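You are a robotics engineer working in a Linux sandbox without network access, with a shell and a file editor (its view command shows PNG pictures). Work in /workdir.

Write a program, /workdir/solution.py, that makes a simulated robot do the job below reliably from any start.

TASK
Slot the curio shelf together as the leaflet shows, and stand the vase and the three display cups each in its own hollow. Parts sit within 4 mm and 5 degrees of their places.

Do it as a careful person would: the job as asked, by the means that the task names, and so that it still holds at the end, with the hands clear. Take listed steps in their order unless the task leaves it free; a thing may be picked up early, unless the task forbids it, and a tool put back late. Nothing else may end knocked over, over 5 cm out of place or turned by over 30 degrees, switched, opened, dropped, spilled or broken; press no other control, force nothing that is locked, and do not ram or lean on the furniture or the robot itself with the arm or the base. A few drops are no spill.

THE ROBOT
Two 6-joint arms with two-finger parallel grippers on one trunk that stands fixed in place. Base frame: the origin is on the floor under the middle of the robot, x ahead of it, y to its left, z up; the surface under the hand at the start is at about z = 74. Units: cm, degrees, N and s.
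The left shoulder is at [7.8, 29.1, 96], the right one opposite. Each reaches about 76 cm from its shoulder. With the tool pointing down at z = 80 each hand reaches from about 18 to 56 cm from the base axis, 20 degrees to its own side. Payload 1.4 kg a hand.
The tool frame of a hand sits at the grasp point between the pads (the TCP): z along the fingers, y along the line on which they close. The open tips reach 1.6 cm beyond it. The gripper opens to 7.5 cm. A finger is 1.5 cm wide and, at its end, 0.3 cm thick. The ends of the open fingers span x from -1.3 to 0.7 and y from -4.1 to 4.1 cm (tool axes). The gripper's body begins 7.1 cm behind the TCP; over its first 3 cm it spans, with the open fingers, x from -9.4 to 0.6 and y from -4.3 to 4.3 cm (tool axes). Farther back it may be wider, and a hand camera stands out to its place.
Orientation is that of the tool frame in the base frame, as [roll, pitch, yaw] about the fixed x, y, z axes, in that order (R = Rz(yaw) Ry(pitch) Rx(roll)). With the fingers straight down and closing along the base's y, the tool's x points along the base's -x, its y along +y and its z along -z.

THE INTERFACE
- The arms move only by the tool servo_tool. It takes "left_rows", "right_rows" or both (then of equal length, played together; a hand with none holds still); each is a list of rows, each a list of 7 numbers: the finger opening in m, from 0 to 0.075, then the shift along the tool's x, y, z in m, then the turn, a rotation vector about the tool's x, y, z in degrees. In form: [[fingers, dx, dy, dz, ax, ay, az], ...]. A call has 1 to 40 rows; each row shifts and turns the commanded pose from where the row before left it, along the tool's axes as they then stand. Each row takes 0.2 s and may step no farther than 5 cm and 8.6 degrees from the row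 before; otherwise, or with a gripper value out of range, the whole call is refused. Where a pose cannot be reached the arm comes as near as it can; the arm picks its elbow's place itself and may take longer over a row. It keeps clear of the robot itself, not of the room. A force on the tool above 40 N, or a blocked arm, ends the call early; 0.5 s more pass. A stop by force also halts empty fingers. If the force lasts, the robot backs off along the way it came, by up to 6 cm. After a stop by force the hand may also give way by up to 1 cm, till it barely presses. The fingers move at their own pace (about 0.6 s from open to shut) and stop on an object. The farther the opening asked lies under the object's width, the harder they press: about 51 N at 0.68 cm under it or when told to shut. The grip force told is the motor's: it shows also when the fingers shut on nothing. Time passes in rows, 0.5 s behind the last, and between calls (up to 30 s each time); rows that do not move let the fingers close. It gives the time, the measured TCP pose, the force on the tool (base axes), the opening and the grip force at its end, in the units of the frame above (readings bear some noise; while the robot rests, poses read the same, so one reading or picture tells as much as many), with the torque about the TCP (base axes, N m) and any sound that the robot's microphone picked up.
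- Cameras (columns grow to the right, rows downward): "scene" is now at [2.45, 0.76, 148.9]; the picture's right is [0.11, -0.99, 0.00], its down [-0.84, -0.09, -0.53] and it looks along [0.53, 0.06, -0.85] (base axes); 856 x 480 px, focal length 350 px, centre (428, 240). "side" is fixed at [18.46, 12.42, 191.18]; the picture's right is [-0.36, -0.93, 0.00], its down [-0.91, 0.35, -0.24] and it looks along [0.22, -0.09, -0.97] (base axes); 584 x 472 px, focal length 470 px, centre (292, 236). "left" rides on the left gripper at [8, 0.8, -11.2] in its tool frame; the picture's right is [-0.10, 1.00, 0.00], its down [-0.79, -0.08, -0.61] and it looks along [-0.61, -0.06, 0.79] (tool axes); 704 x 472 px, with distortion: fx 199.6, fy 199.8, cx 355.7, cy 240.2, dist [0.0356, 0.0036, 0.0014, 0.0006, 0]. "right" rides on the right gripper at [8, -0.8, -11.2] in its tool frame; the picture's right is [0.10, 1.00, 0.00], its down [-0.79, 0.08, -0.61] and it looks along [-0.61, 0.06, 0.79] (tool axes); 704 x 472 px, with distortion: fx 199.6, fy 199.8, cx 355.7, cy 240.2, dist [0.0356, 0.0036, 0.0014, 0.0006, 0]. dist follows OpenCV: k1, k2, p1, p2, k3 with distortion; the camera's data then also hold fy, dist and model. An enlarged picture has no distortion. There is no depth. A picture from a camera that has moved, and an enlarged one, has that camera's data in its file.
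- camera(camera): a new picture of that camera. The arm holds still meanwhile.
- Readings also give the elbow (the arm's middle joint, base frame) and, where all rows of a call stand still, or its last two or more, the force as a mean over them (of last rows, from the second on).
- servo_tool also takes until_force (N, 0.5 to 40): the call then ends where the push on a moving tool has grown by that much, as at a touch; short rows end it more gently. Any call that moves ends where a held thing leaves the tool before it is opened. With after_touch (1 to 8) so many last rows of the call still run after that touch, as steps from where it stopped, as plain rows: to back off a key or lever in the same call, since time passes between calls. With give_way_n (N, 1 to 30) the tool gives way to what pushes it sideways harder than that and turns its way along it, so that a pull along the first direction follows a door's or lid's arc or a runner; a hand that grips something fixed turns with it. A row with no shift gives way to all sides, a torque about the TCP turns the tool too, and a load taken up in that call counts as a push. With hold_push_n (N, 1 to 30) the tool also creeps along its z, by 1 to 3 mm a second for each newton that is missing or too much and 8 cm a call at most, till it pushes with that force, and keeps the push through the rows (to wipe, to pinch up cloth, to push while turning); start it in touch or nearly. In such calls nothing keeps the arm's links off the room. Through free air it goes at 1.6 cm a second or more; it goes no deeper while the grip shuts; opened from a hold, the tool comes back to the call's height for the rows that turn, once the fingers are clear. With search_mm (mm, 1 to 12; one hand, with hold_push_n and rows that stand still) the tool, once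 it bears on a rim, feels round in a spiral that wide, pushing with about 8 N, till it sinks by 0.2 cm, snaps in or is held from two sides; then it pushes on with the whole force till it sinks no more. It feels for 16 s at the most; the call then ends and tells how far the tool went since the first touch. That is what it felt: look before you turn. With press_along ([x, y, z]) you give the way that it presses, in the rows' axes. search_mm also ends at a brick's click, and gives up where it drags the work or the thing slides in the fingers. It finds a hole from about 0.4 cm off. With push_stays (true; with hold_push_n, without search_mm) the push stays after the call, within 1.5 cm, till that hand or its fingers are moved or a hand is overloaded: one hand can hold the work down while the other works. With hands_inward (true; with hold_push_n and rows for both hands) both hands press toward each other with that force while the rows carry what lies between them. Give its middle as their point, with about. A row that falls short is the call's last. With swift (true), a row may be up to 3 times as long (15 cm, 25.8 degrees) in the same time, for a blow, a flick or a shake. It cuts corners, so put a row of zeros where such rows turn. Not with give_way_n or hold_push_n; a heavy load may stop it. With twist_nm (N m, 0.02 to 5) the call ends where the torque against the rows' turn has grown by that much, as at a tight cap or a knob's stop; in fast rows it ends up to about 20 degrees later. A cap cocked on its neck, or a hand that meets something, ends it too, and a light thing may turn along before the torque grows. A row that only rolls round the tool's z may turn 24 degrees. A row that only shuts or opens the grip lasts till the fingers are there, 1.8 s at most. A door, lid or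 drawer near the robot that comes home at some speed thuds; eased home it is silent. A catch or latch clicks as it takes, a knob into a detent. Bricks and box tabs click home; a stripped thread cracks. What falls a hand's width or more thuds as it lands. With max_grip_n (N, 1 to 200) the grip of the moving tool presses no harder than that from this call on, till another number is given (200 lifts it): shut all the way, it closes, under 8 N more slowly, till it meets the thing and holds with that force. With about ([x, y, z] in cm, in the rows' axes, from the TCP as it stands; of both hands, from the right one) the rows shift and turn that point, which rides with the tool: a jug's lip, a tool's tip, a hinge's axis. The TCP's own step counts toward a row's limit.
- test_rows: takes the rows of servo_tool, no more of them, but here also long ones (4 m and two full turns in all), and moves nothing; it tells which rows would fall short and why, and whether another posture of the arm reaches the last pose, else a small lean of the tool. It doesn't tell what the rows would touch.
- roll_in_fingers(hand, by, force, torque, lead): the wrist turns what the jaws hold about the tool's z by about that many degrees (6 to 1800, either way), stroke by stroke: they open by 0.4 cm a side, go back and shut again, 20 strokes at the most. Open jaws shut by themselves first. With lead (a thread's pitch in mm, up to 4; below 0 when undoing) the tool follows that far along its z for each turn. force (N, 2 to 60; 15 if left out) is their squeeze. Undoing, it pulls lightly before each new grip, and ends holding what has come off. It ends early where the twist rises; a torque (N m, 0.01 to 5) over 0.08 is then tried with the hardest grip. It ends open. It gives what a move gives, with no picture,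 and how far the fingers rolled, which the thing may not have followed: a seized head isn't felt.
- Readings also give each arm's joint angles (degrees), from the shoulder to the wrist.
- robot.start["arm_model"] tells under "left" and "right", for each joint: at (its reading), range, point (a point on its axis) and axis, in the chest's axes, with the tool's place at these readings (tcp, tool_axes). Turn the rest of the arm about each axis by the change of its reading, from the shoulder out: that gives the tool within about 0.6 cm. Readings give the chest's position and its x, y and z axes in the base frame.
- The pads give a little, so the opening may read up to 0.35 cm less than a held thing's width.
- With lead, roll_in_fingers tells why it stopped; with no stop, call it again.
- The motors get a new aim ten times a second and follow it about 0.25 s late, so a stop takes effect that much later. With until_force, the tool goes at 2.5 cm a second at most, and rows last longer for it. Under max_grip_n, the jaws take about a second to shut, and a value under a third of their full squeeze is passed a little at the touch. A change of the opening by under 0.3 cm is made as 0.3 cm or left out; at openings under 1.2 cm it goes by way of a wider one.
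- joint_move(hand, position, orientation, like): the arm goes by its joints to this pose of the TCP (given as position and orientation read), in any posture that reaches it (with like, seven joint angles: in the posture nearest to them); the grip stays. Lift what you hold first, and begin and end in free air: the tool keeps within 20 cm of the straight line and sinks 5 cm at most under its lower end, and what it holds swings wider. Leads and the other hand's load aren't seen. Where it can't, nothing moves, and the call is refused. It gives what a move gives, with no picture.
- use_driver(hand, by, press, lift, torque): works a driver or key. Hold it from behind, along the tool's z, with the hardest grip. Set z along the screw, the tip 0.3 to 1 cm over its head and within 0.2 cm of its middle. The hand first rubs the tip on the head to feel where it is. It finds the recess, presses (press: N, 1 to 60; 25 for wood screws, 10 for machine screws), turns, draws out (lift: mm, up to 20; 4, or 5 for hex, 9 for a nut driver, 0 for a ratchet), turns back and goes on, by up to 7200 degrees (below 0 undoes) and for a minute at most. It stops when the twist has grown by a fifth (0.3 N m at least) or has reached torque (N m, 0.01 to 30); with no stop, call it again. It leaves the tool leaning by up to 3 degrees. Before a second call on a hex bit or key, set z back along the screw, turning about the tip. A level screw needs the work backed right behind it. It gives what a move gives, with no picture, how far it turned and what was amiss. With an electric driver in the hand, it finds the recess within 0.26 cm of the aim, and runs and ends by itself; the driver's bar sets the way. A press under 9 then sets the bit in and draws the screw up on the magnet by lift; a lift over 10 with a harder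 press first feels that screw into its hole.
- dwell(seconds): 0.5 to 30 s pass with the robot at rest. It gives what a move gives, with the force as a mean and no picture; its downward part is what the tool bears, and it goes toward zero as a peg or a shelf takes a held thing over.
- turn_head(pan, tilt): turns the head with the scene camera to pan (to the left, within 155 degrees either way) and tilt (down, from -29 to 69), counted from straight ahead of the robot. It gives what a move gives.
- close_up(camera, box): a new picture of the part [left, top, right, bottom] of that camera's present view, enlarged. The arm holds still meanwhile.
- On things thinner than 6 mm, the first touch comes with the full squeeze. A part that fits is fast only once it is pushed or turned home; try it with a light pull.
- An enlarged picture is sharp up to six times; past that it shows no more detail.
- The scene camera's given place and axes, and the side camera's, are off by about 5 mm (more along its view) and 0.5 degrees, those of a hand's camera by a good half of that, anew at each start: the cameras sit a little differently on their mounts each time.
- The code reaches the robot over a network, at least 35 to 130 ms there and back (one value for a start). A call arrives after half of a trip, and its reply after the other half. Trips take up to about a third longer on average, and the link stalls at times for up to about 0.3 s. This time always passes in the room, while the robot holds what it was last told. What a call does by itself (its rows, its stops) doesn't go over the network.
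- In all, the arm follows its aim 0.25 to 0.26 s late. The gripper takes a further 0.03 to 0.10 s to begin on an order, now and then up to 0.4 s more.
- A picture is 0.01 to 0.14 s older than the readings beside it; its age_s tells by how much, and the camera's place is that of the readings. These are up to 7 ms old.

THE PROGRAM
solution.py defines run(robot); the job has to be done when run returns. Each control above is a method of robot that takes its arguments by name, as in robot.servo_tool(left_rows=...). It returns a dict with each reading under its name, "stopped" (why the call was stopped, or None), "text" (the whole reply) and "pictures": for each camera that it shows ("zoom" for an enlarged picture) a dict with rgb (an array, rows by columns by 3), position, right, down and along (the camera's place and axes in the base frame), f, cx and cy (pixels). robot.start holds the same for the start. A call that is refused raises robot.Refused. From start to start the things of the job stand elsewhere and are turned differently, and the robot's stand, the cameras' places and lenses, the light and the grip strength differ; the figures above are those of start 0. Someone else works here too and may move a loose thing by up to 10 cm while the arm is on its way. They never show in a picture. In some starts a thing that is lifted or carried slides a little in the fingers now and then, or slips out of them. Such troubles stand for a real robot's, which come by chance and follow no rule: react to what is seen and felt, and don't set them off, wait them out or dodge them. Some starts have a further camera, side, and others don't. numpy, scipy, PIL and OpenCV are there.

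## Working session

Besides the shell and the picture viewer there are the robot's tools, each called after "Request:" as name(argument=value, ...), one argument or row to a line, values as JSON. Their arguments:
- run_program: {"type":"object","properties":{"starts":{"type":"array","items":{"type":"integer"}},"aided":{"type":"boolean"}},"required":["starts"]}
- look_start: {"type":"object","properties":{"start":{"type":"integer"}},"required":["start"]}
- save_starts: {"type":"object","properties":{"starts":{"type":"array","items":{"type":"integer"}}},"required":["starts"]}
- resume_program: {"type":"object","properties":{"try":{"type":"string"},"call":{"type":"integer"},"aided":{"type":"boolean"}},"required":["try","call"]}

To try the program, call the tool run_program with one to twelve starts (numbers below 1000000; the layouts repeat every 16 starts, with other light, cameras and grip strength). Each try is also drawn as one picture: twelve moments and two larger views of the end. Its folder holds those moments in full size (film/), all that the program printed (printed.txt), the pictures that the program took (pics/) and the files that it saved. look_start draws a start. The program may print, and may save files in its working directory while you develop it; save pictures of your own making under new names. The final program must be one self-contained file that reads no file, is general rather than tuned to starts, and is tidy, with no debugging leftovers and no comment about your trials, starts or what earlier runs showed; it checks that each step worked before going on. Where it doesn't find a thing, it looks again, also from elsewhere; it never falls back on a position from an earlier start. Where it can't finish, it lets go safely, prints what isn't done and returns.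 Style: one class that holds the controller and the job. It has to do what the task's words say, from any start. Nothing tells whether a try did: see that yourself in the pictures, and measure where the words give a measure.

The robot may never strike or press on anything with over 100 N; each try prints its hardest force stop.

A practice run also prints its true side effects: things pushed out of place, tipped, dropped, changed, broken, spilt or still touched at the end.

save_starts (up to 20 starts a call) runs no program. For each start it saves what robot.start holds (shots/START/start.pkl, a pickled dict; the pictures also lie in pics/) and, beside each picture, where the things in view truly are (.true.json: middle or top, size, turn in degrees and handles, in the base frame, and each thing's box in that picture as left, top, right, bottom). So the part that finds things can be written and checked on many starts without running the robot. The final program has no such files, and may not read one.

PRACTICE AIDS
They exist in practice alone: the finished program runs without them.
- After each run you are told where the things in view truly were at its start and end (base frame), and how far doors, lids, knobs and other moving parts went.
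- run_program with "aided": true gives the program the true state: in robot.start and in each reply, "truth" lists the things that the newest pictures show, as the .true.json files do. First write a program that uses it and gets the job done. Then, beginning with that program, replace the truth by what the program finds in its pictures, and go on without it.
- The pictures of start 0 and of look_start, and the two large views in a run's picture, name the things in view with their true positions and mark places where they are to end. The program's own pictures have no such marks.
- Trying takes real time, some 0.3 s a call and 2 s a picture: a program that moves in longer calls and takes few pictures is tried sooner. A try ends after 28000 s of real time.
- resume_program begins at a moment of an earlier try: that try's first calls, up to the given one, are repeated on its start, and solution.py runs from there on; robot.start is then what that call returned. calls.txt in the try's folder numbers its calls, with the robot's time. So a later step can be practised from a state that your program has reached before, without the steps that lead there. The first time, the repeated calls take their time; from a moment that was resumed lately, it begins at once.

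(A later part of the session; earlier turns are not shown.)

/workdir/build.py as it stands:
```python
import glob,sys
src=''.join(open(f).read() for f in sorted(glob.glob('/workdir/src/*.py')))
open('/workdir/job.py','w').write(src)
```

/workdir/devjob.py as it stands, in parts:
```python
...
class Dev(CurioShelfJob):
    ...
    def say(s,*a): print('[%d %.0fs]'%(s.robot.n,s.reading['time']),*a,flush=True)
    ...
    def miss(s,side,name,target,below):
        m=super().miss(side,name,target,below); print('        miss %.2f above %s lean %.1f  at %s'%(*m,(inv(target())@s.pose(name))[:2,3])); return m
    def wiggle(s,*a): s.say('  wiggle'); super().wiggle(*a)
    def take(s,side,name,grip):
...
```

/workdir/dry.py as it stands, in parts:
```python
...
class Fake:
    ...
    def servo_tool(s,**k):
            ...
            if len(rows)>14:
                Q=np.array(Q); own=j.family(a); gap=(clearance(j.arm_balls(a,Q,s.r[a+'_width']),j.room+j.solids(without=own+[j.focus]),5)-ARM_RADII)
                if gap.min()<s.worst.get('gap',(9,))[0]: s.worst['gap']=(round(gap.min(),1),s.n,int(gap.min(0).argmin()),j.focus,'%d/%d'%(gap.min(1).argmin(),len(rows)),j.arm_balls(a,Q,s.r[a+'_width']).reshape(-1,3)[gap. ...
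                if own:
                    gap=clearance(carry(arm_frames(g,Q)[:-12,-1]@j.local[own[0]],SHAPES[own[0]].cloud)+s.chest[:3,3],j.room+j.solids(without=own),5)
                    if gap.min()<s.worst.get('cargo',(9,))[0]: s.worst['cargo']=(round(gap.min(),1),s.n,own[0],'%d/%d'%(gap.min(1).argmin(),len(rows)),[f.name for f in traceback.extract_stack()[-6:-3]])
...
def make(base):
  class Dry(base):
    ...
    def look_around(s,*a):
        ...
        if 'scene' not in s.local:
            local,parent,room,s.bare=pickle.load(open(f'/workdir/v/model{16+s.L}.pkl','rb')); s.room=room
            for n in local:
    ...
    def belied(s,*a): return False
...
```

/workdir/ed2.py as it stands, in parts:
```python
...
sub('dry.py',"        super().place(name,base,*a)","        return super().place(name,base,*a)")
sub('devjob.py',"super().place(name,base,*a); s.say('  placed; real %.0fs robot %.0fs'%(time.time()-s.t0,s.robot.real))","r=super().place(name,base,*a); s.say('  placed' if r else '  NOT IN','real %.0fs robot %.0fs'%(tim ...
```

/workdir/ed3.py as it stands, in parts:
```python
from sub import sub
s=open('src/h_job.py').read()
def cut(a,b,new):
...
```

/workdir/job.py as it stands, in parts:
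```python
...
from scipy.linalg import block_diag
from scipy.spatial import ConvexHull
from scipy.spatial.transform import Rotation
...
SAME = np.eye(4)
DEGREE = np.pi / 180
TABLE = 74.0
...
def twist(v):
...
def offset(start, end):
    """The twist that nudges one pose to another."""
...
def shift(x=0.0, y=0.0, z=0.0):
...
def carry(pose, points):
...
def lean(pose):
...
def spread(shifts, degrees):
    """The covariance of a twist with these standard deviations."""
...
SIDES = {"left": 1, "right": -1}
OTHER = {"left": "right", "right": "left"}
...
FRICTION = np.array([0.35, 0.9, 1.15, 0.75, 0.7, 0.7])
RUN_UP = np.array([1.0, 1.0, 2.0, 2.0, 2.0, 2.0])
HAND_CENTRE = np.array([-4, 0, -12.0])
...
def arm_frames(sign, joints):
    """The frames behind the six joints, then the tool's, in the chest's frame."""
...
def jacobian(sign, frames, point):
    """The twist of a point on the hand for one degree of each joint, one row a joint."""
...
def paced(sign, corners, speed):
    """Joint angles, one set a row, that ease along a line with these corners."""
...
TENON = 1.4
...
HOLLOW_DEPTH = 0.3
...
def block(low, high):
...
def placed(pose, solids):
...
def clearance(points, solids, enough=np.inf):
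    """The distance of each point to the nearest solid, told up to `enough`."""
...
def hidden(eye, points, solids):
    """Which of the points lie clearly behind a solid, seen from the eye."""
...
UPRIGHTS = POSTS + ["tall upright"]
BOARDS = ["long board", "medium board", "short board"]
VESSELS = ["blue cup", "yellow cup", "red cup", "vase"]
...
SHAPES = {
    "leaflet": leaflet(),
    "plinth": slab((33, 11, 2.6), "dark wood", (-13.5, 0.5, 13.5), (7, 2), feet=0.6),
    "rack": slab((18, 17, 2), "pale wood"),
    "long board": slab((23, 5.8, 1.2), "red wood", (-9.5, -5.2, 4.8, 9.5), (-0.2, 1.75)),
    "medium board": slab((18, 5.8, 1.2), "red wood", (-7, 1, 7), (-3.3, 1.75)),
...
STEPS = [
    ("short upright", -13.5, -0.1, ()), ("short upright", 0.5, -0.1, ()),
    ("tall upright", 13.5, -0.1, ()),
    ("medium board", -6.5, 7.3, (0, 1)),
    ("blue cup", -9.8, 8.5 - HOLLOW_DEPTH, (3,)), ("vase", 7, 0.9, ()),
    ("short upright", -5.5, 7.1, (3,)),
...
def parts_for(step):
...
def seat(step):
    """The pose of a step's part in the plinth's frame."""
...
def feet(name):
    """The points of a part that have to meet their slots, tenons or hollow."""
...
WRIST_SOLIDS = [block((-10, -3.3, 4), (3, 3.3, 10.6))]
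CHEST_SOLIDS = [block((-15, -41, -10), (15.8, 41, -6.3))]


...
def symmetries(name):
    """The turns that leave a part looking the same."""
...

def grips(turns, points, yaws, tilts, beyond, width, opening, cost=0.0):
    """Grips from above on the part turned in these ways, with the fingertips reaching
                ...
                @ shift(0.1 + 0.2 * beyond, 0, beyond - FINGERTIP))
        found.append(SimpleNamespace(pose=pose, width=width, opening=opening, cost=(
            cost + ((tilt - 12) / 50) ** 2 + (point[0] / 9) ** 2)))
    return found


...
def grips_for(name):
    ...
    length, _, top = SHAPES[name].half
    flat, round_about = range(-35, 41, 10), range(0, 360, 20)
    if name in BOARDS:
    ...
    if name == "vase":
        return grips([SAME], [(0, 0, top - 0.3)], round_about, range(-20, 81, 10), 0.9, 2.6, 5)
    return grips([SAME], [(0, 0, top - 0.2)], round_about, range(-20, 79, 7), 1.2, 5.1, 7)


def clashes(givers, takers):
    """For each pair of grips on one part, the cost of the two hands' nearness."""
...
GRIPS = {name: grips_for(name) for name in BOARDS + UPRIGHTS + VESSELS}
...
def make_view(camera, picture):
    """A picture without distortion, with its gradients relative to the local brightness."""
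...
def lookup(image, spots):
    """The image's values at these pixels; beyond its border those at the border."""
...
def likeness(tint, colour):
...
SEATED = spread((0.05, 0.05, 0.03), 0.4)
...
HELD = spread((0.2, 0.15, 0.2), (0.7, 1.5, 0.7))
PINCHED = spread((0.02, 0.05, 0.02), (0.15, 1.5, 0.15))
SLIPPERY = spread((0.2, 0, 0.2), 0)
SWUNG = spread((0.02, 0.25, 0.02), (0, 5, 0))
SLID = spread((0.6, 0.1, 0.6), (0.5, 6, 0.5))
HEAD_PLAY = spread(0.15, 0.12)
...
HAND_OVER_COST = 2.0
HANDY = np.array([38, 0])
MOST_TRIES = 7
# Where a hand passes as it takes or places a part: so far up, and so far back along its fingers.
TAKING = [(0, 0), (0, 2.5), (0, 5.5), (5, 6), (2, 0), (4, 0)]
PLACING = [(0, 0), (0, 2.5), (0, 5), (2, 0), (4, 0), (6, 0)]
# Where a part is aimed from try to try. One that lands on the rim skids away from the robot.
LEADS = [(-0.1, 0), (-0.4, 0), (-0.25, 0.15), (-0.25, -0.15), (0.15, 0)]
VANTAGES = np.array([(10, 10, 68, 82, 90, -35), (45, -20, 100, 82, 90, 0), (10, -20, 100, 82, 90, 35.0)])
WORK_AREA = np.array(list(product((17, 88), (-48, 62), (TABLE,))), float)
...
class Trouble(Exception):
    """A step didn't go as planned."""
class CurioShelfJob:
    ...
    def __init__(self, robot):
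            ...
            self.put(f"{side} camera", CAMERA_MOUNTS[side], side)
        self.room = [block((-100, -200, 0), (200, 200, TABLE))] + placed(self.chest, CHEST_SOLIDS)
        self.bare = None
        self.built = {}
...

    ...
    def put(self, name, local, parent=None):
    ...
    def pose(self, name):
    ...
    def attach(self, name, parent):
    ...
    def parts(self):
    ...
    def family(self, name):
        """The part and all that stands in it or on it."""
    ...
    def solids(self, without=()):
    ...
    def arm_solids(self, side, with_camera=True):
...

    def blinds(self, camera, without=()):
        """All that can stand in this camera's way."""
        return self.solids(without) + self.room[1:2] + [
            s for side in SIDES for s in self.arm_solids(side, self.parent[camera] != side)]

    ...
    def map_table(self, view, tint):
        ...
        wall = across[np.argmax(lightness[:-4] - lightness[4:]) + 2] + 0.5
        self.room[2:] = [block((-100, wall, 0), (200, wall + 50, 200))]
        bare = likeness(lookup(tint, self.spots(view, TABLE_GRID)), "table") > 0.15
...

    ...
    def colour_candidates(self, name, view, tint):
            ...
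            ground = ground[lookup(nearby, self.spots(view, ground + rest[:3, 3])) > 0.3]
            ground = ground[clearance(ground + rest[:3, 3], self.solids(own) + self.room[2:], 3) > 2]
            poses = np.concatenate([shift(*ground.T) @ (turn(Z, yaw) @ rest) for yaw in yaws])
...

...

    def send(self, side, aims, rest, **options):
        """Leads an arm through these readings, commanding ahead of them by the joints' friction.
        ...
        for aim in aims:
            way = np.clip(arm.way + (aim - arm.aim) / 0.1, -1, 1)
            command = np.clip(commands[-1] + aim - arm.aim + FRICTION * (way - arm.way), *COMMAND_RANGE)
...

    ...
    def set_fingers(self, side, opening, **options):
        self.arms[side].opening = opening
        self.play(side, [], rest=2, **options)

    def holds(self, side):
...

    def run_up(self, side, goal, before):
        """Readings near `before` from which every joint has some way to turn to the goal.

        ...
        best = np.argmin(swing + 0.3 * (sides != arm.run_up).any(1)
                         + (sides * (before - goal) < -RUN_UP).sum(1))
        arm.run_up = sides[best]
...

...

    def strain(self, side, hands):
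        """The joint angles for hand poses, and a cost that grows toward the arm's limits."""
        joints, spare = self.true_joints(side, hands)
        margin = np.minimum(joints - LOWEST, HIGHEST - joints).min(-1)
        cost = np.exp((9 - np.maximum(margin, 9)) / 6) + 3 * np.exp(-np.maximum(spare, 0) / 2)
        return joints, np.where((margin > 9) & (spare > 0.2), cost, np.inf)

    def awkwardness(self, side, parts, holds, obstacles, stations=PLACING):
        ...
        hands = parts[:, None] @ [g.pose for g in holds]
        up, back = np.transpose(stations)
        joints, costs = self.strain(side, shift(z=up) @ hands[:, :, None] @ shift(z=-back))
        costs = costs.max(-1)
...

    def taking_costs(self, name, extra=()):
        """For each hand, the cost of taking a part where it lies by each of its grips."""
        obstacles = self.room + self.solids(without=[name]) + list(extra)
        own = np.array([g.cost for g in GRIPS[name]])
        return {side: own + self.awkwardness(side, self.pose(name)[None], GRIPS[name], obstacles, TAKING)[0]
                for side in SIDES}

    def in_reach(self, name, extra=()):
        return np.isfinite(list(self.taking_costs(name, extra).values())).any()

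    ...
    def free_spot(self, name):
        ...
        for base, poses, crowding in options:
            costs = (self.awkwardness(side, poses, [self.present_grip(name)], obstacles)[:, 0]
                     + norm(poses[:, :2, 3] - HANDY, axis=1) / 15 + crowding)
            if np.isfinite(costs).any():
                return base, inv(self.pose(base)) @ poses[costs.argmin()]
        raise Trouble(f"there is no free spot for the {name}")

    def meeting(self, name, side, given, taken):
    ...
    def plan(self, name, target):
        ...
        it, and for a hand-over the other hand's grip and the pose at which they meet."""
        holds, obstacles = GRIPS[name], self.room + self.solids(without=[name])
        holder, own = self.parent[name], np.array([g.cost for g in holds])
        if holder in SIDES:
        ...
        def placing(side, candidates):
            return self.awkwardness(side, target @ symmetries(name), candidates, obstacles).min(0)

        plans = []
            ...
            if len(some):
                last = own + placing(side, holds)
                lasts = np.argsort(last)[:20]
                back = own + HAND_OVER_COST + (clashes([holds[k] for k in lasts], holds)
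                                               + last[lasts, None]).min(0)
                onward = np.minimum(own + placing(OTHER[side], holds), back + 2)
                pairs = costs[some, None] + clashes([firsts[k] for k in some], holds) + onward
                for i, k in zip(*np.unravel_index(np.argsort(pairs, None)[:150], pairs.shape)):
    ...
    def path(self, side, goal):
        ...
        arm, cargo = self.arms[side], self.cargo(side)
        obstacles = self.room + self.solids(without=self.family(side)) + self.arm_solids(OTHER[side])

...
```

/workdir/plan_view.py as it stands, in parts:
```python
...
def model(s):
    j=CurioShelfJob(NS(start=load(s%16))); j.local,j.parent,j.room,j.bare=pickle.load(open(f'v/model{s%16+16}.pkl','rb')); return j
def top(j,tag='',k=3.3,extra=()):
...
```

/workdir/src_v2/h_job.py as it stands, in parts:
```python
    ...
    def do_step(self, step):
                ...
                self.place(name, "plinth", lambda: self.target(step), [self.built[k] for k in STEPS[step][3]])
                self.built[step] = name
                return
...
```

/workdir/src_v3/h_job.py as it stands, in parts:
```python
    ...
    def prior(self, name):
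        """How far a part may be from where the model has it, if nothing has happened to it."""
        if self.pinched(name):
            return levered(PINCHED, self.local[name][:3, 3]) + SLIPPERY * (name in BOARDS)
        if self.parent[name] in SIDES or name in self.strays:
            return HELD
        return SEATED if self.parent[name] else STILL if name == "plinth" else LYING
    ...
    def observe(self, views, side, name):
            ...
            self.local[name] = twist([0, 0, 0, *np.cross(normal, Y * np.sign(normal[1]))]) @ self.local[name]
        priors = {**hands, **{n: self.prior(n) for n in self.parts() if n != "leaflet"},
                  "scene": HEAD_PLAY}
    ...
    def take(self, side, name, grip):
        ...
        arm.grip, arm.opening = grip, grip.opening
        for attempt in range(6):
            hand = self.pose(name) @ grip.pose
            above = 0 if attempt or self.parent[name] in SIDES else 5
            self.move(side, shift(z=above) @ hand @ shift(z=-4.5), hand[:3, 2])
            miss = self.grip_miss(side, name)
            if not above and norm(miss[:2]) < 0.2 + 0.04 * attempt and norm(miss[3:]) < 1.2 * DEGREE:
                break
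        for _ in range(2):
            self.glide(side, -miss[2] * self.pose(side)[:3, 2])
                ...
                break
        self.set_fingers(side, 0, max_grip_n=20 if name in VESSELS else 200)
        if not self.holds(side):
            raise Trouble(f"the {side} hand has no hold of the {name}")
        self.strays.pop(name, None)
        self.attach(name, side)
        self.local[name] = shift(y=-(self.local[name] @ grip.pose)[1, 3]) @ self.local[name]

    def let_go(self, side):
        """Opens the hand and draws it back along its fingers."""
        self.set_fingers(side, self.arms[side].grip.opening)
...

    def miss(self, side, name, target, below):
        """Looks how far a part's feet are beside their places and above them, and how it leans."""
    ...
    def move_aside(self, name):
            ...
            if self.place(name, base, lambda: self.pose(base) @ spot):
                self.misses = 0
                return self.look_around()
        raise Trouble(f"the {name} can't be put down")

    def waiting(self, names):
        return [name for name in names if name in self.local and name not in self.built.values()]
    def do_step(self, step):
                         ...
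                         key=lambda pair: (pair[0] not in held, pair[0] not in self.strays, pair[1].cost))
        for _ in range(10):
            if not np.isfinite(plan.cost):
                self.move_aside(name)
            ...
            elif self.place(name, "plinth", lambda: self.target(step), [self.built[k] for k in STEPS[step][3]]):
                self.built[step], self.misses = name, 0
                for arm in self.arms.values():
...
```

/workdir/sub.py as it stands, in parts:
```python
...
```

```bash
cd /workdir; cat > ed4.py <<'E'
from sub import sub
# ---- geometry
sub('a','from scipy.spatial import ConvexHull','from scipy.optimize import nnls\nfrom scipy.spatial import ConvexHull')
sub('a','RUN_UP = np.array','STIFFNESS = np.array([140, 140, 140, 17.5, 17.5, 17.5])\nRUN_UP = np.array')
sub('b','CHEST_SOLIDS = [block((-15, -41, -10), (15.8, 41, -6.3))]','CHEST_SOLIDS = [block((-15, -41, -10), (15.8, 41, -6.3))]\nMAST_SOLIDS = [block((-8, -4, -7), (4, 4, 60))]')
sub('b','''def grips(turns, points, yaws, tilts, beyond, width, opening, cost=0.0):''','''def grips(turns, points, yaws, tilts, beyond, width, opening, cost=0.0):''')
sub('b','''        found.append(SimpleNamespace(pose=pose, width=width, opening=opening, cost=(
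            cost + ((tilt - 12) / 50) ** 2 + (point[0] / 9) ** 2)))''','''        found.append(SimpleNamespace(pose=pose, width=width, opening=opening, cost=(
            cost + ((tilt - 12) / 50) ** 2 + (point[0] / 9) ** 2)))''')
sub('b','''    flat, round_about = range(-35, 41, 10), range(0, 360, 20)''','''    flat = range(-35, 41, 10)''')
sub('b','round_about, range(-20, 81, 10), 0.9','range(0, 360, 10), range(-20, 81, 10), 0.9')
sub('b','round_about, range(-20, 79, 7), 1.2','range(0, 360, 20), range(-20, 79, 7), 1.2')
# ---- world
sub('e','PINCHED = spread((0.02, 0.05, 0.02), (0.15, 1.5, 0.15))','PINCHED = spread((0.02, 0.05, 0.02), (0.4, 1.5, 0.4))')
sub('e','SWUNG = spread((0.02, 0.25, 0.02), (0, 5, 0))','SWUNG = spread((0.02, 0.25, 0.02), (1, 5, 1))')
sub('e','''# Where a hand passes as it takes or places a part: so far up, and so far back along its fingers.
TAKING = [(0, 0), (0, 2.5), (0, 5.5), (5, 6), (2, 0), (4, 0)]
PLACING = [(0, 0), (0, 2.5), (0, 5), (2, 0), (4, 0), (6, 0)]
# Where a part is aimed from try to try. One that lands on the rim skids away from the robot.
LEADS = [(-0.1, 0), (-0.4, 0), (-0.25, 0.15), (-0.25, -0.15), (0.15, 0)]
''','''DETOUR_COST = 12.0
# Where a hand passes as it works: so far up, so far back along its fingers, and by how much
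# the arm may fall short of that.
TAKING = [(0, 0, 0.8), (0, 2.5, 0.8), (0, 5, 1.5), (2, 0, 1.5), (4, 0, 2.5)]
PLACING = [(0, 0, 0), (0, 2.5, 0.5), (0, 5, 1.5), (2, 0, 0), (4, 0, 1), (6, 0, 2.5)]
SETTING_DOWN = [(0.5, 0, 0), (0.5, 2.5, 0.5), (0.5, 5, 1.5), (5, 0, 1)]
# A part is aimed a little toward the robot, since one that lands on a rim skids away from it.
FIRST_LEAD = np.array([-0.1, 0])
''')
sub('e','''        self.room = [block((-100, -200, 0), (200, 200, TABLE))] + placed(self.chest, CHEST_SOLIDS)
''','''        self.room = [block((-100, -200, 0), (200, 200, TABLE))]
''')
sub('e','''        self.misses = 0
''','''        self.misses, self.lead = 0, FIRST_LEAD
''')
sub('e','''    def blinds(self, camera, without=()):
        """All that can stand in this camera's way."""
        return self.solids(without) + self.room[1:2] + [''','''    def obstacles(self, side, without):
        """All that can stand in an arm's way but the other arm; the table comes first."""
        return self.room + placed(self.stand(side), CHEST_SOLIDS + MAST_SOLIDS) + self.solids(without)

    def blinds(self, camera, without=()):
        """All that can stand in this camera's way."""
        return self.solids(without) + placed(self.chest, CHEST_SOLIDS) + [''')
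sub('e','self.room[2:] = [block','self.room[1:] = [block')
sub('e','self.solids(own) + self.room[2:], 3)','self.solids(own) + self.room[1:], 3)')
# ---- arms
sub('f','''    def send(self, side, aims, rest, **options):''','''    def send(self, side, aims, rest, friction=1, **options):''')
sub('f','''way = np.clip(arm.way + (aim - arm.aim) / 0.1, -1, 1)''','''way = friction * np.clip(arm.way + (aim - arm.aim) / 0.1, -1, 1)''')
sub('f','''        self.arms[side].opening = opening
        self.play(side, [], rest=2, **options)''','''        self.arms[side].opening = opening
        if self.send(side, [], 2, **options):
            self.play(side, [], 2, **options)''')
sub('f','''                         + (sides * (before - goal) < -RUN_UP).sum(1))''','''                         + 2 * np.clip(sides * (goal - before) / RUN_UP, 0, 1).sum(1))''')
sub('f','''    def run_up(self, side, goal, before):''','''    def slopes(self, side, point):
        """The twist of a point that the hand carries for one degree of each joint."""
        arm = self.arms[side]
        return jacobian(arm.sign, self.stand(side) @ arm_frames(arm.sign, arm.joints + arm.bias[:6]), point)

    def sink(self, side, point, depth):
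        """Lowers a point without turning any joint back, which friction would make inexact."""
        arm, leeway = self.arms[side], np.r_[0.03, 0.03, 0.1, np.radians([0.5, 0.5, 0.25])]
        turns, _ = nnls((self.slopes(side, point) / leeway).T * arm.way, np.r_[-depth * Z, 0, 0, 0] / leeway)
        self.play(side, paced(arm.sign, [arm.aim, arm.aim + turns * arm.way], 0.4))

    def bear_down(self, side, motions, point, force):
        """Plays small motions while a force straight down on a point grows, then relaxes."""
        arm, time = self.arms[side], np.linspace(0, 1, len(motions))[:, None]
        give = -self.slopes(side, point)[:, 2] / DEGREE / STIFFNESS
        give *= min(force, 8 / np.abs(give).max())
        self.play(side, self.follow(side, motions) + np.minimum(4 * time, 1) * (arm.joints - arm.aim)
                  + time * give)
        self.play(side, paced(arm.sign, [arm.aim, arm.joints], 2), trust=1, friction=0)

    def run_up(self, side, goal, before):''')
# ---- plan
sub('g','''    def strain(self, side, hands):''','''    def strain(self, side, hands, slack=0):''')
sub('g','''        joints, spare = self.true_joints(side, hands)
''','''        joints, spare = self.true_joints(side, hands)
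        spare = spare + slack
''')
sub('g','''        up, back = np.transpose(stations)
        joints, costs = self.strain(side, shift(z=up) @ hands[:, :, None] @ shift(z=-back))''','''        up, back, slack = np.transpose(stations)
        joints, costs = self.strain(side, shift(z=up) @ hands[:, :, None] @ shift(z=-back), slack)''')
sub('g','''        obstacles = self.room + self.solids(without=[name]) + list(extra)
        own = np.array([g.cost for g in GRIPS[name]])
        return {side: own + self.awkwardness(side, self.pose(name)[None], GRIPS[name], obstacles, TAKING)[0]
                for side in SIDES}''','''        own = np.array([g.cost for g in GRIPS[name]])
        return {side: own + self.awkwardness(side, self.pose(name)[None], GRIPS[name],
                                             self.obstacles(side, [name]) + list(extra), TAKING)[0]
                for side in SIDES}''')
sub('g','''        obstacles = self.room + self.solids(without=[name])
        room = cv2''','''        obstacles = self.obstacles(side, [name])
        room = cv2''')
sub('g','''            costs = (self.awkwardness(side, poses, [self.present_grip(name)], obstacles)[:, 0]
                     + norm(poses[:, :2, 3] - HANDY, axis=1) / 15 + crowding)
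            if np.isfinite(costs).any():
                return base, inv(self.pose(base)) @ poses[costs.argmin()]
        raise Trouble(f"there is no free spot for the {name}")
''','''            costs = (self.awkwardness(side, poses, [self.present_grip(name)], obstacles, SETTING_DOWN)[:, 0]
                     + norm(poses[:, :2, 3] - HANDY, axis=1) / 15 + crowding)
            spots = []
            while len(spots) < 10 and np.isfinite(costs).any():
                best = poses[costs.argmin()]
                spots.append((costs.min() + 2 * min(self.onward_cost(name, best), 20), best))
                apart = offset(best, poses)
                costs[norm(apart[:, :3], axis=1) < 7 if name in VESSELS else norm(apart[:, 3:], axis=1) < 0.4] = np.inf
            if spots:
                return base, inv(self.pose(base)) @ min(spots, key=lambda spot: spot[0])[1]
        raise Trouble(f"there is no free spot for the {name}")

    def onward_cost(self, name, pose):
        """The cost of bringing a held part to its place, once it has been put down here."""
        steps = [step for step in self.open_steps() if name in parts_for(step)]
        if not steps or "plinth" not in self.local:
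            return 0
        held = self.local[name], self.parent[name]
        self.put(name, pose)
        cost = self.plan(name, self.pose("plinth") @ seat(steps[0])).cost
        self.put(name, *held)
        return cost
''')
sub('g','''        obstacles = self.room + self.solids(without=[name])
        gaps = [(clearance(centres''','''        obstacles = self.obstacles(side, [name])
        gaps = [(clearance(centres''')
sub('g','''        holds, obstacles = GRIPS[name], self.room + self.solids(without=[name])
        holder, own = self.parent[name], np.array([g.cost for g in holds])''','''        holds, holder = GRIPS[name], self.parent[name]''')
sub('g','''            return self.awkwardness(side, target @ symmetries(name), candidates, obstacles).min(0)''','''            return self.awkwardness(side, target @ symmetries(name), candidates,
                                    self.obstacles(side, [name])).min(0)''')
sub('g','''                last = own + placing(side, holds)
                lasts = np.argsort(last)[:20]
                back = own + HAND_OVER_COST + (clashes([holds[k] for k in lasts], holds)
                                               + last[lasts, None]).min(0)
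                onward = np.minimum(own + placing(OTHER[side], holds), back + 2)
''','''                onward = [g.cost for g in holds] + placing(OTHER[side], holds)
''')
sub('g','''        obstacles = self.room + self.solids(without=self.family(side)) + self.arm_solids(OTHER[side])''','''        obstacles = self.obstacles(side, self.family(side)) + self.arm_solids(OTHER[side])''')
# ---- job
sub('h','''        if self.pinched(name):
            normal = self.local[name][:3, 0 if name in UPRIGHTS else 2]
            self.local[name] = twist([0, 0, 0, *np.cross(normal, Y * np.sign(normal[1]))]) @ self.local[name]
        priors =''','''        priors =''')
sub('h','''        for attempt in range(6):
            hand = self.pose(name) @ grip.pose
            above = 0 if attempt or self.parent[name] in SIDES else 5
            self.move(side, shift(z=above) @ hand @ shift(z=-4.5), hand[:3, 2])
            miss = self.grip_miss(side, name)
            if not above and norm(miss[:2]) < 0.2 + 0.04 * attempt and norm(miss[3:]) < 1.2 * DEGREE:
                break
''','''        standoff = 3 if name in BOARDS and self.parent[name] not in SIDES else 4.5
        above = self.headroom(side, name, grip)
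        for attempt in range(6):
            hand = self.pose(name) @ grip.pose
            self.move(side, shift(z=above) @ hand @ shift(z=-standoff), hand[:3, 2])
            miss = self.grip_miss(side, name)
            if not above and norm(miss[:2]) < 0.2 + 0.04 * attempt and norm(miss[3:]) < 1.2 * DEGREE:
                break
            above = 0
''')
sub('h','''                break
        self.set_fingers(side, 0,''','''                break
        if miss[2] < -0.75:
            raise Trouble(f"the {side} hand doesn't get to the {name}")
        self.set_fingers(side, 0,''')
sub('h','''        self.attach(name, side)
''','''        self.attach(name, side)
        if self.pinched(name):
            normal = self.local[name][:3, 0 if name in UPRIGHTS else 2]
            self.local[name] = twist([0, 0, 0, *np.cross(normal, Y * np.sign(normal[1]))]) @ self.local[name]
''')
sub('g','''    def in_reach(self, name, extra=()):''','''    def headroom(self, side, name, grip):
        """From how high over its way a hand can take a first look at a part that it is to take."""
        heights = [] if self.parent[name] in SIDES else [5, 2.5]
        return next((up for up in heights if np.isfinite(self.awkwardness(
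            side, self.pose(name)[None], [grip], self.obstacles(side, [name]), [(up, 6, 3)]))), 0)

    def in_reach(self, name, extra=()):''')
s=open('src/h_job.py').read()
a=s.index('    def miss(self'); b=s.index('    def waiting(self')
s=s[:a]+'''    def miss(self, side, name, target, under):
        """Looks where a part's feet are against their places, and how the part leans."""
        shown = [(name, target())] + [(other, self.pose(other)) for other in under if other != "plinth"]
        result = self.look(side, name, np.vstack([carry(pose, SHAPES[n].cloud) for n, pose in shown]))
        for lost in filter(lambda n: self.belied(result, n), [name] + ["plinth"] * ("plinth" in under)):
            raise Trouble(f"the {lost} isn't where it should be")
        gaps = carry(self.pose(name), feet(name)) - carry(target(), feet(name))
        return SimpleNamespace(gaps=gaps, aside=norm(gaps[:, :2], axis=1).max(), above=gaps[:, 2].max(),
                               leaning=lean(inv(target()) @ self.pose(name)))

    def press(self, side, name, gaps, force, entered):
        """Works a part to and fro and bears on it, most on its higher foot. One that has
        entered is led down, one that hasn't toward its place."""
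        points, time = carry(self.pose(name), feet(name)), np.linspace(0, 1, 31)
        middle, half = points.mean(0), (points[0] - points[1]) / 2
        length = max(norm(half), 3)
        home = -np.r_[gaps.mean(0), np.cross(half, gaps[0] - gaps[1]) / 2 / length ** 2]
        home *= [0, 0, 1, 0, 0, 0] if entered else [1, 1, 0, 0, 0, 1]
        sway = np.zeros((len(time), 6))
        sway[:, [0, 1, 5]] = np.c_[np.cos(6 * np.pi * time), np.sin(6 * np.pi * time),
                                   np.sin(4 * np.pi * time) / 2 / length]
        sway *= (0.3 if entered else 0.6) * np.sqrt(np.abs(np.sin(np.pi * time)))[:, None]
        motions = shift(*middle) @ twist(np.outer(np.minimum(2 * time, 1), home) + sway) @ shift(*-middle)
        share = np.clip(3 * (gaps[0, 2] - gaps[1, 2]), -1, 1) * min(1, 30 / force / length)
        self.bear_down(side, motions, middle + share * half, force)

    def line_up(self, side, name, target, under, entry):
        """Brings a held part to rest just over where it enters; gives its height."""
        for attempt in range(6):
            hover = shift(*self.lead, entry + (0.6 if attempt else 2.5)) @ target()
            self.move(side, hover @ inv(self.local[name]), -Z)
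            miss = self.miss(side, name, target, under)
            aside = norm(miss.gaps[:, :2] - self.lead, axis=1).max()
            if attempt and aside < 0.1 + 0.03 * attempt and miss.leaning < 1 + 0.2 * attempt:
                break
        return miss.gaps[:, 2].mean()

    def lower(self, side, name, target, under):
        """Lowers a held part onto its target; tells whether it went down."""
        entry = 0 if not under else HOLLOW_DEPTH if name in VESSELS else TENON
        height = self.line_up(side, name, target, under, entry)
        self.sink(side, carry(self.pose(name), feet(name)).mean(0), height - entry + 0.55)
        miss = landing = self.miss(side, name, target, under)
        if not under:
            return miss.above < 0.8
        for force in (2, 3) if name in VESSELS else (3, 6, 10):
            entered = miss.above < entry - 0.25
            if miss.above < 0.2 + 0.1 * (name not in VESSELS) or miss.aside > (0.9 if entered or force < 6 else 0.3):
                break
            self.press(side, name, miss.gaps, force, entered)
            miss = self.miss(side, name, target, under)
        if (miss.above < 0.25 and miss.aside < 0.3) if name in VESSELS else (miss.above < 0.8 and miss.aside < 0.9):
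            return True
        self.lead = np.clip(self.lead - 0.7 * landing.gaps.mean(0)[:2] + self.rng.normal(0, 0.1, 2), -0.6, 0.6)
        self.lift_off(side, name, target)
        return False

    def lift_off(self, side, name, target):
        """Sets a part straight about its higher foot, so that nothing wedges, and lifts it."""
        pivot = shift(*max(carry(self.pose(name), feet(name)), key=lambda point: point[2]))
        straight = pivot @ twist(offset(self.pose(name), target()) * [0, 0, 0, 1, 1, 0]) @ inv(pivot)
        motions = np.array([SAME, straight, shift(z=1.5) @ straight, shift(z=3) @ straight])
        self.play(side, paced(SIDES[side], self.follow(side, motions), 0.4), trust=1)

    def place(self, name, base, target, below=()):
        """Tries to put a held part at the pose that `target` gives; tells whether it sits there."""
        side, under = self.parent[name], [base, *below] if base else []
        costs = self.awkwardness(side, target() @ symmetries(name), [self.present_grip(name)],
                                 self.obstacles(side, [name]), PLACING if base else SETTING_DOWN)
        self.local[name] = self.local[name] @ inv(symmetries(name)[costs.argmin()])
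        if not self.lower(side, name, target, under):
            self.misses += 1
            if self.misses > 2:
                self.arms[side].snags.append(self.pose(side))
            return False
        self.misses, self.lead = 0, FIRST_LEAD
        self.put(name, inv(self.pose(base)) @ target(), base)
        self.let_go(side)
        miss = self.miss(side, name, target, under)
        if base and (miss.aside > 0.35 or np.abs(miss.gaps[:, 2]).max() > 0.3 or miss.leaning > 4.5):
            self.strays[name] = self.pose(name)
            raise Trouble(f"the {name} doesn't sit right")
        return True

    def move_aside(self, name):
        """Brings a part from an awkward spot to one near the robot."""
        if self.parent[name] not in SIDES:
            side, costs = min(self.taking_costs(name).items(), key=lambda item: item[1].min())
            if not np.isfinite(costs.min()):
                raise Trouble(f"the {name} is out of reach")
            self.pick(side, name, GRIPS[name][costs.argmin()])
        for _ in range(3):
            base, spot = self.free_spot(name)
            if self.place(name, base, lambda: self.pose(base) @ spot):
                return self.look_around()
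        raise Trouble(f"the {name} can't be put down")

'''+s[b:]
open('src/h_job.py','w').write(s)
sub('h','''        for _ in range(10):
            if not np.isfinite(plan.cost):''','''        for turn in range(10):
            if plan.cost > (DETOUR_COST if turn == 0 else 1e9):''')
sub('h','self.built[step], self.misses = name, 0','self.built[step] = name')
sub('dry.py','s.room=room','s.room=[room[0],room[-1]]')
sub('dry.py','j.room+j.solids(without=own+[j.focus]),5)','j.obstacles(a,own+[j.focus]),5)')
sub('dry.py','j.room+j.solids(without=own),5)','j.obstacles(a,own),5)')
sub('plan_view.py',"'rb')); return j","'rb')); j.room=[j.room[0],j.room[-1]]; return j")
sub('devjob.py','''m=super().miss(side,name,target,below); print('        miss %.2f above %s lean %.1f  at %s'%(*m,(inv(target())@s.pose(name))[:2,3])); return m''','''m=super().miss(side,name,target,below); print('        miss %.2f above %s lean %.1f  at %s'%(m.aside,m.gaps[:,2],m.leaning,m.gaps.mean(0)[:2])); return m''')
sub('devjob.py','''    def wiggle(s,*a): s.say('  wiggle'); super().wiggle(*a)''','''    def press(s,side,name,gaps,force,entered): s.say('  press',force,'in' if entered else 'RIM'); super().press(side,name,gaps,force,entered)''')
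E
python ed4.py && python build.py; sed -i 's/for turn in range(10):/for move in range(10):/; s/if turn == 0 else 1e9/if move == 0 else 1e9/' src/h_job.py; export OMP_NUM_THREADS=1; (python t8.py 16 17 18 19 20 21 22 23 > /tmp/p1.txt &) ; python t8.py 24 25 26 27 28 29 30 31 > /tmp/p2.txt; sleep 8; cat /tmp/p1.txt /tmp/p2.txt
```

```text
16 9s Lf0.7 Lf1.4 Rf0.9 Lw5.8>f L0.2 L0.5 Lf1.6 Lw6.7>f L1.3 Rf5.9>f Rf1.8 Lw5.4>f L0.6
17 8s Lf2.0 Rf1.2 Rf0.5 Lw4.6>f L0.4 L0.6 Lf3.9 Lw4.9>f L0.7 Rf3.0 Rf5.8>f Lw5.3>f L1.0
18 6s Lf0.9 Rf0.9 Rf0.7 Lw1.4 L0.3 L0.7 Lw1.9 Rw4.8>f L0.9 Rf1.7 Rf1.2 Lw5.3>f L1.1
19 7s Lf1.0 Rf0.5 Rf0.3 Lw1.2 L0.2 L1.0 Rf1.3 Rw5.2>f L0.6 Rf1.0 Rf0.7 Lw6.0>f L1.2
20 8s Lf0.8 Lf1.2 Rf5.3>f Lw6.2>f L0.6 L4.6 Lf1.5 Lw7.2>f L0.5 Lf3.4 Rf5.9>f Lw6.4>f L0.8
21 5s Lf0.8 Rf0.8 Rf0.7 Lw6.1>f L0.4 L0.8 Lf1.3 Lw5.2>f L0.8 Rf1.3 Rf1.2 Lw5.4>f L1.2
22 6s Lf1.5 Rf1.2 Rf0.7 Lw1.5 L0.3 L1.1 Lw2.1 Lw5.7>f L0.6 Rf2.1 Rf1.2 Lw5.3>f L0.9
23 4s Rf1.1 Rf0.5 Rf0.5 Lw1.2 L0.4 L1.1 Rf1.0 Rw4.3>f L1.4 Rf1.0 Rf0.7 Lw5.7>f L2.9
24 8s Lf1.1 Lf0.8 Rf0.8 Lw6.9>f L0.5 L0.4 Lf4.8 Lw4.5>f L0.5 Lf2.8 Rf5.8>f Lw5.6>f L1.2
25 6s Rf5.5>f Rf1.4 Rf0.8 Lw4.4>f L0.6 L1.2 Rf5.6>f Lw4.8>f L2.2 Rf2.6 Rf3.3 Lw5.3>f L3.8
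26 5s Lw2.0 Rf0.8 Rf0.6 Lw1.0 L0.2 L0.7 Rf1.4 Lw5.4>f L1.0 Rf1.5 Rf0.9 Lw5.4>f L1.0
27 6s Lf1.0 Rf1.6 Rf0.7 Lw1.5 L0.2 L0.5 Lf3.8 Lwinf L0.4 Rf3.3 Rf1.3 Lw5.5>f L0.6
28 5s Rf0.3 Rf0.7 Rf2.7 Lwinf L0.4 L0.2 Rf0.6 Lw7.2>f L0.3 Rf1.0 Lw2.6 Rw7.0>f L0.8
29 8s Lf0.6 Lf1.2 Rf0.8 Lw5.1>f L0.4 L0.6 Lf1.6 Lw6.1>f L0.8 Lf3.7 Rf3.4 Lw5.2>f L1.0
30 5s Rf0.4 Rf0.8 Rf3.3 Lw6.7>f L1.2 L0.2 Rf0.7 Lw0.9 L0.3 Rf1.2 Lf2.6 Lw5.7>f L0.5
31 4s Lf0.8 Rf0.6 Rf0.5 Lw2.1 L0.2 L0.4 Rf1.3 Lw1.3 L0.5 Rf1.2 Rf0.8 Lw5.9>f L0.9
```

```bash
cd /workdir; python - <<'E'
from sub import sub
sub('g','''        spare = spare + slack
''','')
sub('g','''        cost = np.exp((9 - np.maximum(margin, 9)) / 6) + 3 * np.exp(-np.maximum(spare, 0) / 2)
        return joints, np.where((margin > 9) & (spare > 0.2), cost, np.inf)''','''        cost = (np.exp((9 - np.maximum(margin, 9)) / 6) + 3 * np.exp(-np.maximum(spare, 0) / 2)
                + np.maximum(-spare, 0))
        return joints, np.where((margin > 9) & (spare + slack > 0.2), cost, np.inf)''')
E
python build.py; cat > t30.py <<'E'
import sys,glob; from plan_view import *
np.set_printoptions(precision=1,suppress=True,linewidth=220)
for L in range(16):
  j=model(L); out=[]
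  for step in (8,12):
    T=j.pose('plinth')@seat(step)
    for side in SIDES:
      r=[]
      for tilt in (43,50,57,64):
        G=grips([SAME],[(0,0,1.26)],range(0,360,5),[tilt],1.2,5.1,7); H=T@np.array([g.pose for g in G]); r.append(j.true_joints(side,H)[1].max())
      out.append('%s%d %s'%(side[0],step,np.array(r)))
  if j.pose('plinth')[0,3]>57: print(L,j.pose('plinth')[:2,3],*out)
j=model(9)
for n in ('red cup','yellow cup'):
  for s,c in j.taking_costs(n).items(): print(n,s,[(t,round(c.reshape(18,-1)[:,k].min(),1)) for k,t in enumerate(range(-20,79,7)) if np.isfinite(c.reshape(18,-1)[:,k].min())])
E
python t30.py
```

```text
2 [57.   6.8] l8 [ 5.5  8.4 11.2 13.8] r8 [ 2.7  5.6  8.3 10.9] l12 [ 2.2  5.3  8.2 11. ] r12 [-0.4  2.6  5.5  8.2]
4 [59.9 18.2] l8 [ 9.1 12.  14.8 17.5] r8 [-10.1  -7.3  -4.6  -2.2] l12 [ 5.5  8.6 11.5 14.4] r12 [-12.6  -9.6  -6.8  -4.2]
9 [62.3  2.2] l8 [-0.5  2.4  5.1  7.6] r8 [0.9 3.8 6.5 9. ] l12 [-3.4 -0.5  2.4  5.1] r12 [-2.1  0.9  3.8  6.5]
13 [59.2 11.2] l8 [ 5.9  8.9 11.7 14.2] r8 [-0.7  2.2  4.9  7.4] l12 [ 2.7  5.7  8.6 11.4] r12 [-3.6 -0.7  2.2  4.9]
red cup left [(43, np.float64(2.3)), (50, np.float64(1.6)), (57, np.float64(2.5))]
red cup right []
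yellow cup left [(36, np.float64(2.0)), (43, np.float64(0.9)), (50, np.float64(0.8)), (57, np.float64(2.3))]
yellow cup right []
```

```bash
cd /workdir; python - <<'E'
from sub import sub
sub('e','''PLACING = [(0, 0, 0), (0, 2.5, 0.5), (0, 5, 1.5), (2, 0, 0), (4, 0, 1), (6, 0, 2.5)]
SETTING_DOWN = [(0.5, 0, 0), (0.5, 2.5, 0.5), (0.5, 5, 1.5), (5, 0, 1)]
''','''LEAVING = [(0.4, 0, 0), (0.4, 2.5, 0.5), (0.4, 5, 1.5)]
SETTING_DOWN = LEAVING + [(1, 0, 0), (3, 0, 1.2), (5, 0, 2.5)]
SLOTTING = LEAVING + [(2, 0, 0), (4, 0, 1), (6, 0, 2.5)]
''')
sub('g','obstacles, stations=PLACING):','obstacles, stations):')
sub('g','''    def in_reach(self, name, extra=()):''','''    def placing_costs(self, side, name, poses, holds, slotted):
        """For each of these poses of a part and each grip, the cost of putting it there."""
        return self.awkwardness(side, poses, holds, self.obstacles(side, [name]),
                                SLOTTING if slotted and name not in VESSELS else SETTING_DOWN)

    def in_reach(self, name, extra=()):''')
sub('g','''self.awkwardness(side, poses, [self.present_grip(name)], obstacles, SETTING_DOWN)[:, 0]''','''self.placing_costs(side, name, poses, [self.present_grip(name)], base)[:, 0]''')
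sub('g','''self.awkwardness(side, target @ symmetries(name), candidates,
                                    self.obstacles(side, [name])).min(0)''','''self.placing_costs(side, name, target @ symmetries(name), candidates, True).min(0)''')
sub('h','''self.awkwardness(side, target() @ symmetries(name), [self.present_grip(name)],
                                 self.obstacles(side, [name]), PLACING if base else SETTING_DOWN)''','''self.placing_costs(side, name, target() @ symmetries(name), [self.present_grip(name)], base)''')
E
python build.py; cat t25.py; cat seq.py; cat rp.py
```

```text
"""replay surveys: python t25.py RUN n.. -> v/a.png crop"""
from rp import *
r=sys.argv[1]; ims=[]
class V(CurioShelfJob):
    def refit(s,views,priors,name,result,doubt,lead):
        b=s.local[name]; f=super().refit(views,priors,name,result,doubt,lead); print('  refit',name,'%.2f -> %.2f'%(s.agreement(result,[name]),s.agreement(f,[name])),offset(b,s.local[name])*[1,1,1,57,57,57]); return f
    def lose(s,n): print('  lose',n); super().lose(n)
for e in log(r):
    if 'survey' in e and str(e['n']) in sys.argv[2:]:
        j,_=restore(r,e); j.__class__=V; jp,fo,c=e['survey']; v=make_view('scene',dict(rgb=cv2.imdecode(jp,1),f=fo,cx=c[0],cy=c[1]))
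        res=j.fit([v],{'scene':HEAD_PLAY,**{n:j.prior(n) for n in j.parts()}}); print(e['n'],{n[:7]:'%.2f/%d'%(j.agreement(res,[n]),res.hits.get(n,(0,0))[1]) for n in j.built.values()})
        j.survey(v); print('  built',len(j.built),'strays',list(j.strays),'missing',[n for n in SHAPES if n not in j.local])
        c=j.spots(v,j.pose('plinth')[None,:3,3]+[0,0,10])[0]*1.5; ims.append(cv2.getRectSubPix(overlay(j,v,z=1.5),(800,600),(round(c[0]),round(c[1]))))
mont(ims,'v/a.png',cols=2,g=1)
"""sequential replay of held-part looks with gauge-corrected truth errors: python seq.py [-v] RUN.."""
from rp import *
import devjob,time,os
from multiprocessing import Pool
def tname(n): return devjob.TRUE.get(n,'display cup' if 'cup' in n else n[:13])
def true(j,truth,n,G=SAME):
    c=[t for t in truth if t['name']==tname(n)]
    return min(c,key=lambda t:norm(t['centre']-carry(G,j.pose(n)[None,:3,3])[0])) if c else None
def gauge(j,truth):
    P=[(j.pose(n)[:3,3],np.array(t['centre'])) for n in j.parts() if j.parent[n] not in SIDES and (t:=true(j,truth,n)) and n not in('leaflet','rack')]
    P=np.array([p for p in P if norm(p[0]-p[1])<2.5]); a,b=P[:,0],P[:,1]; w=np.ones(len(a))
    for _ in range(4):
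        ma,mb=w@a/w.sum(),w@b/w.sum(); A,B=a-ma,b-mb; th=np.arctan2(w@(A[:,0]*B[:,1]-A[:,1]*B[:,0]),w@(A[:,0]*B[:,0]+A[:,1]*B[:,1]))
        G=shift(*mb)@turn(Z,th/DEGREE)@shift(*-ma); w=1/(1+(norm(carry(G,a)-b,axis=1)/.15)**2)
    return G
def one(r):
    out=[]; mine=None; G=SAME; prev=None; lines=[]; centre={}
    for e in log(r):
        if 'survey' in e:
            j,_=restore(r,e); j.local=e['after']; j.parent={n:j.parent.get(n) for n in j.local}
            if len(j.parts())>10 and e['state']['built'] and 'plinth' in j.local:
                try: G=gauge(j,e['truth'])
                except Exception: pass
            elif not e['state']['built']:
                for n in UPRIGHTS: j.parent[n]=e['state']['parent'].get(n,'rack')
                G=gauge(j,e['truth'])
        if 'pics' not in e: continue
        side,name=e['args'][:2]
        if e['state']['parent'][name]!=side or not KIND(name): prev=None; continue
        j,views=restore(r,e); old=j.local[name]
        d=centre.get(side,j.local[side+' camera'][1,3])-j.local[side+' camera'][1,3]; j.local[side+' camera']=shift(y=d)@j.local[side+' camera']; j.local[side]=j.local[side]@shift(y=-d)
        if prev is not None and prev[0]==(side,name):
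            S=inv(prev[1])@old; S=min(symmetries(name),key=lambda s:norm(s-S)); j.local[name]=prev[2]@S
        res=j.observe(views,side,name); prev=((side,name),e['after'][name],j.local[name]); centre[side]=j.local[side+' camera'][1,3]
        t=true(j,e['truth'],name,G); P=true(j,e['truth'],'plinth',G)
        if t and P and len(views)>1:
            Pp=carry(G,j.pose('plinth')[None,:3,3])[0]; d=Pp-P['centre']; d=d*(np.abs(d)>.12)
            err=rotate(inv(G@j.pose('plinth')),carry(G,j.pose(name)[None,:3,3])[0]-t['centre']-d)
            out.append(np.r_[err,j.agreement(res,[name])]); lines.append('%s %d %s ag %.2f err %s chg %s'%(r,e['n'],name,out[-1][3],err,offset(old,j.local[name])*[1,1,1,57,57,57]))
    return r+str({s:round(float(c-.8*SIDES[s]),2) for s,c in centre.items()}),np.array(out).reshape(-1,4),lines
K=os.environ.get('K','upright'); KIND=lambda n:K in n
if __name__=='__main__':
    rs=[d.split('/')[-1] for a in sys.argv[1:] if a[0]!='-' for d in sorted(glob.glob('runs/%s*'%a))]
    with Pool(2) as p:
        for r,o,lines in p.imap(one,rs):
            if '-v' in sys.argv: print('\n'.join(l for l,x in zip(lines,o) if '-a' in sys.argv or np.abs(x[:3]).max()>.2))
            if len(o): print(r,len(o),'mean',o.mean(0),'rms',np.sqrt((o[:,:3]**2).mean(0)),'>.2: %d'%(np.abs(o[:,:3]).max(1)>.2).sum(),flush=True)
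"""replay: python rp.py RUN [call numbers] -> overlays in v/a.png (before=red, after=green)"""
import sys,glob,pickle,cv2,numpy as np
exec(open('/workdir/build.py').read())
from job import *; from lib0 import load,pic; from mont import mont; from types import SimpleNamespace as NS
np.set_printoptions(precision=2,suppress=True,linewidth=200)
def rundir(r): return glob.glob('/workdir/runs/%s*'%r)[0]
def log(r): return pickle.load(open(rundir(r)+'/log.pkl','rb'))
def restore(r,e):
    import copy
    j=CurioShelfJob(NS(start=load(0))); vars(j).update(copy.deepcopy(e['state']))
    calls=[int(l.split()[0]) for l in open(rundir(r)+'/calls.txt') if 'close_up' in l]; fs=sorted(glob.glob(rundir(r)+'/pics/*_zoom.png'),key=lambda f:int(f.split('/')[-1].split('_')[0]))
    return j,[make_view(c,pic(fs[calls.index(n)][:-4])) for n,c in e.get('pics',[])]
def overlay(j,view,z=1,g=.7,im=None,col=(0,255,0)):
    if im is None:
        im=np.ascontiguousarray((255*(view.rgb/255.)**g).astype(np.uint8)[:,:,::-1])
        if z!=1: im=cv2.resize(im,None,fx=z,fy=z,interpolation=cv2.INTER_CUBIC)
    for n,(P,D) in j.visible_edges(view,j.parts()).items():
        for u in j.spots(view,carry(j.pose(n),P)):
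            u=(u+.5)*z-.5; cv2.circle(im,(int(u[0]*16),int(u[1]*16)),12,col,-1,cv2.LINE_AA,4)
    return im
if __name__=='__main__':
    r=sys.argv[1]; ims=[]
    for e in log(r):
        if 'pics' in e and str(e['n']) in sys.argv[2:]:
            j,views=restore(r,e); j.local=e['after']
            for v in views:
                im=overlay(j,v); im=im if v.camera=='scene' else np.ascontiguousarray(im[::-1,::-1]); cv2.putText(im,str(e['n']),(5,20),0,.7,(0,255,255),2); ims.append(im)
    mont(ims,'/workdir/v/a.png',cols=2,g=1)
```

```bash
cd /workdir; cat > t31.py <<'E'
"""stats of built-part checks over surveys"""
from rp import *
from multiprocessing import Pool
from seq import true,tname
def one(r):
    out=[]
    for e in log(r):
        if 'survey' in e and e['state']['built']:
            j,_=restore(r,e); jp,fo,c=e['survey']; v=make_view('scene',dict(rgb=cv2.imdecode(jp,1),f=fo,cx=c[0],cy=c[1])); tint=j.table_tints(v)
            for st,n in j.built.items(): j.local[n]=seat(st)
            res=j.fit([v],{'scene':HEAD_PLAY,**{n:j.prior(n) for n in j.parts()}})
            bearing=[j.built[k] for st in j.built for k in STEPS[st][3]]
            for st,n in j.built.items():
                if n in bearing: continue
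                P=carry(j.pose(n),SHAPES[n].inside); vis=~hidden(j.pose('scene')[:3,3],P,j.blinds('scene',[n]))
                col=lookup(likeness(tint,SHAPES[n].colour),j.spots(v,P[vis])).mean() if vis.any() else np.nan
                before=dict(j.local); r0=j.fit([v],{n:SEATED}); a0=j.agreement(r0); a1=a0; d=np.zeros(6)
                if a0<.7:
                    D=spread((.8,.8,.15),(5,5,0)); r1=j.refit([v],{n:D/9},n,r0,D,0.); a1=j.agreement(r1,[n]); d=offset(before[n],j.local[n])
                j.local=before; t=true(j,e['truth'],n)
                out.append((r[-2:],e['n'],n,*res.hits.get(n,(0,0)),a0,a1,norm(d[:2]),d[2],norm(d[3:])*57,col,vis.mean(),t['tilt'] if t else -1))
    return out
if __name__=='__main__':
    with Pool(2) as p: R=sum(p.map(one,[d.split('/')[-1] for a in sys.argv[1:] for d in sorted(glob.glob('runs/%s*'%a))]),[])
    pickle.dump(R,open('v/t31.pkl','wb')); print(len(R))
    for r in R:
        if r[5]<.45 or r[6]-r[5]>.15 and r[7]>.3: print('%s %d %s met %.0f/%.0f ag %.2f->%.2f d %.2f %.2f %.0f° col %.2f vis %.2f tilt %s'%r)
    for k in ('upright','board','blue','yellow','red cup','vase'): print(k,np.nanpercentile([r[10] for r in R if k in r[2]],[0,5,25,50]),np.percentile([r[5] for r in R if k in r[2]],[0,5,25,50]))
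E
OMP_NUM_THREADS=1 python t31.py 021
```

```text
399
32 501 vase met 10/43 ag 0.35->0.63 d 0.11 0.14 1° col 0.42 vis 1.00 tilt 0
32 530 vase met 13/43 ag 0.44->0.75 d 0.17 0.30 1° col 0.43 vis 1.00 tilt 0
41 417 vase met 33/51 ag 0.55->0.70 d 0.30 -0.08 2° col 0.44 vis 1.00 tilt 0
41 525 short upright 1 met 26/40 ag 0.49->0.68 d 0.35 0.05 8° col 0.47 vis 0.90 tilt 180
46 375 tall upright met 10/72 ag 0.15->0.68 d 0.36 0.02 3° col 0.55 vis 0.50 tilt 3
46 375 blue cup met 12/43 ag 0.25->0.47 d 0.98 0.03 15° col 0.14 vis 1.00 tilt 20
46 375 short upright 3 met 8/54 ag 0.15->0.40 d 2.07 0.06 2° col 0.45 vis 0.50 tilt 70
46 415 tall upright met 23/120 ag 0.17->0.46 d 0.27 -0.07 2° col 0.60 vis 0.90 tilt 1
46 435 tall upright met 20/66 ag 0.27->0.60 d 0.17 0.11 2° col 0.52 vis 0.60 tilt 1
46 455 tall upright met 20/68 ag 0.33->0.63 d 0.22 -0.02 2° col 0.51 vis 0.60 tilt 1
46 475 tall upright met 26/68 ag 0.25->0.65 d 0.28 -0.09 2° col 0.54 vis 0.60 tilt 1
46 495 tall upright met 27/68 ag 0.29->0.65 d 0.25 -0.08 2° col 0.55 vis 0.60 tilt 1
46 515 tall upright met 25/69 ag 0.31->0.67 d 0.18 0.06 2° col 0.51 vis 0.60 tilt 1
46 535 tall upright met 24/69 ag 0.34->0.70 d 0.20 0.07 2° col 0.51 vis 0.60 tilt 1
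upright [0.45 0.47 0.55 0.6 ] [0.15 0.33 0.6  0.66]
board [0.5  0.61 0.73 0.82] [0.46 0.49 0.55 0.77]
blue [0.14 0.51 0.55 0.57] [0.25 0.72 0.75 0.79]
yellow [0.41 0.43 0.46 0.51] [0.7  0.72 0.77 0.8 ]
red cup [0.45 0.46 0.47 0.49] [0.76 0.76 0.77 0.79]
vase [0.4  0.4  0.46 0.55] [0.35 0.48 0.6  0.65]
```

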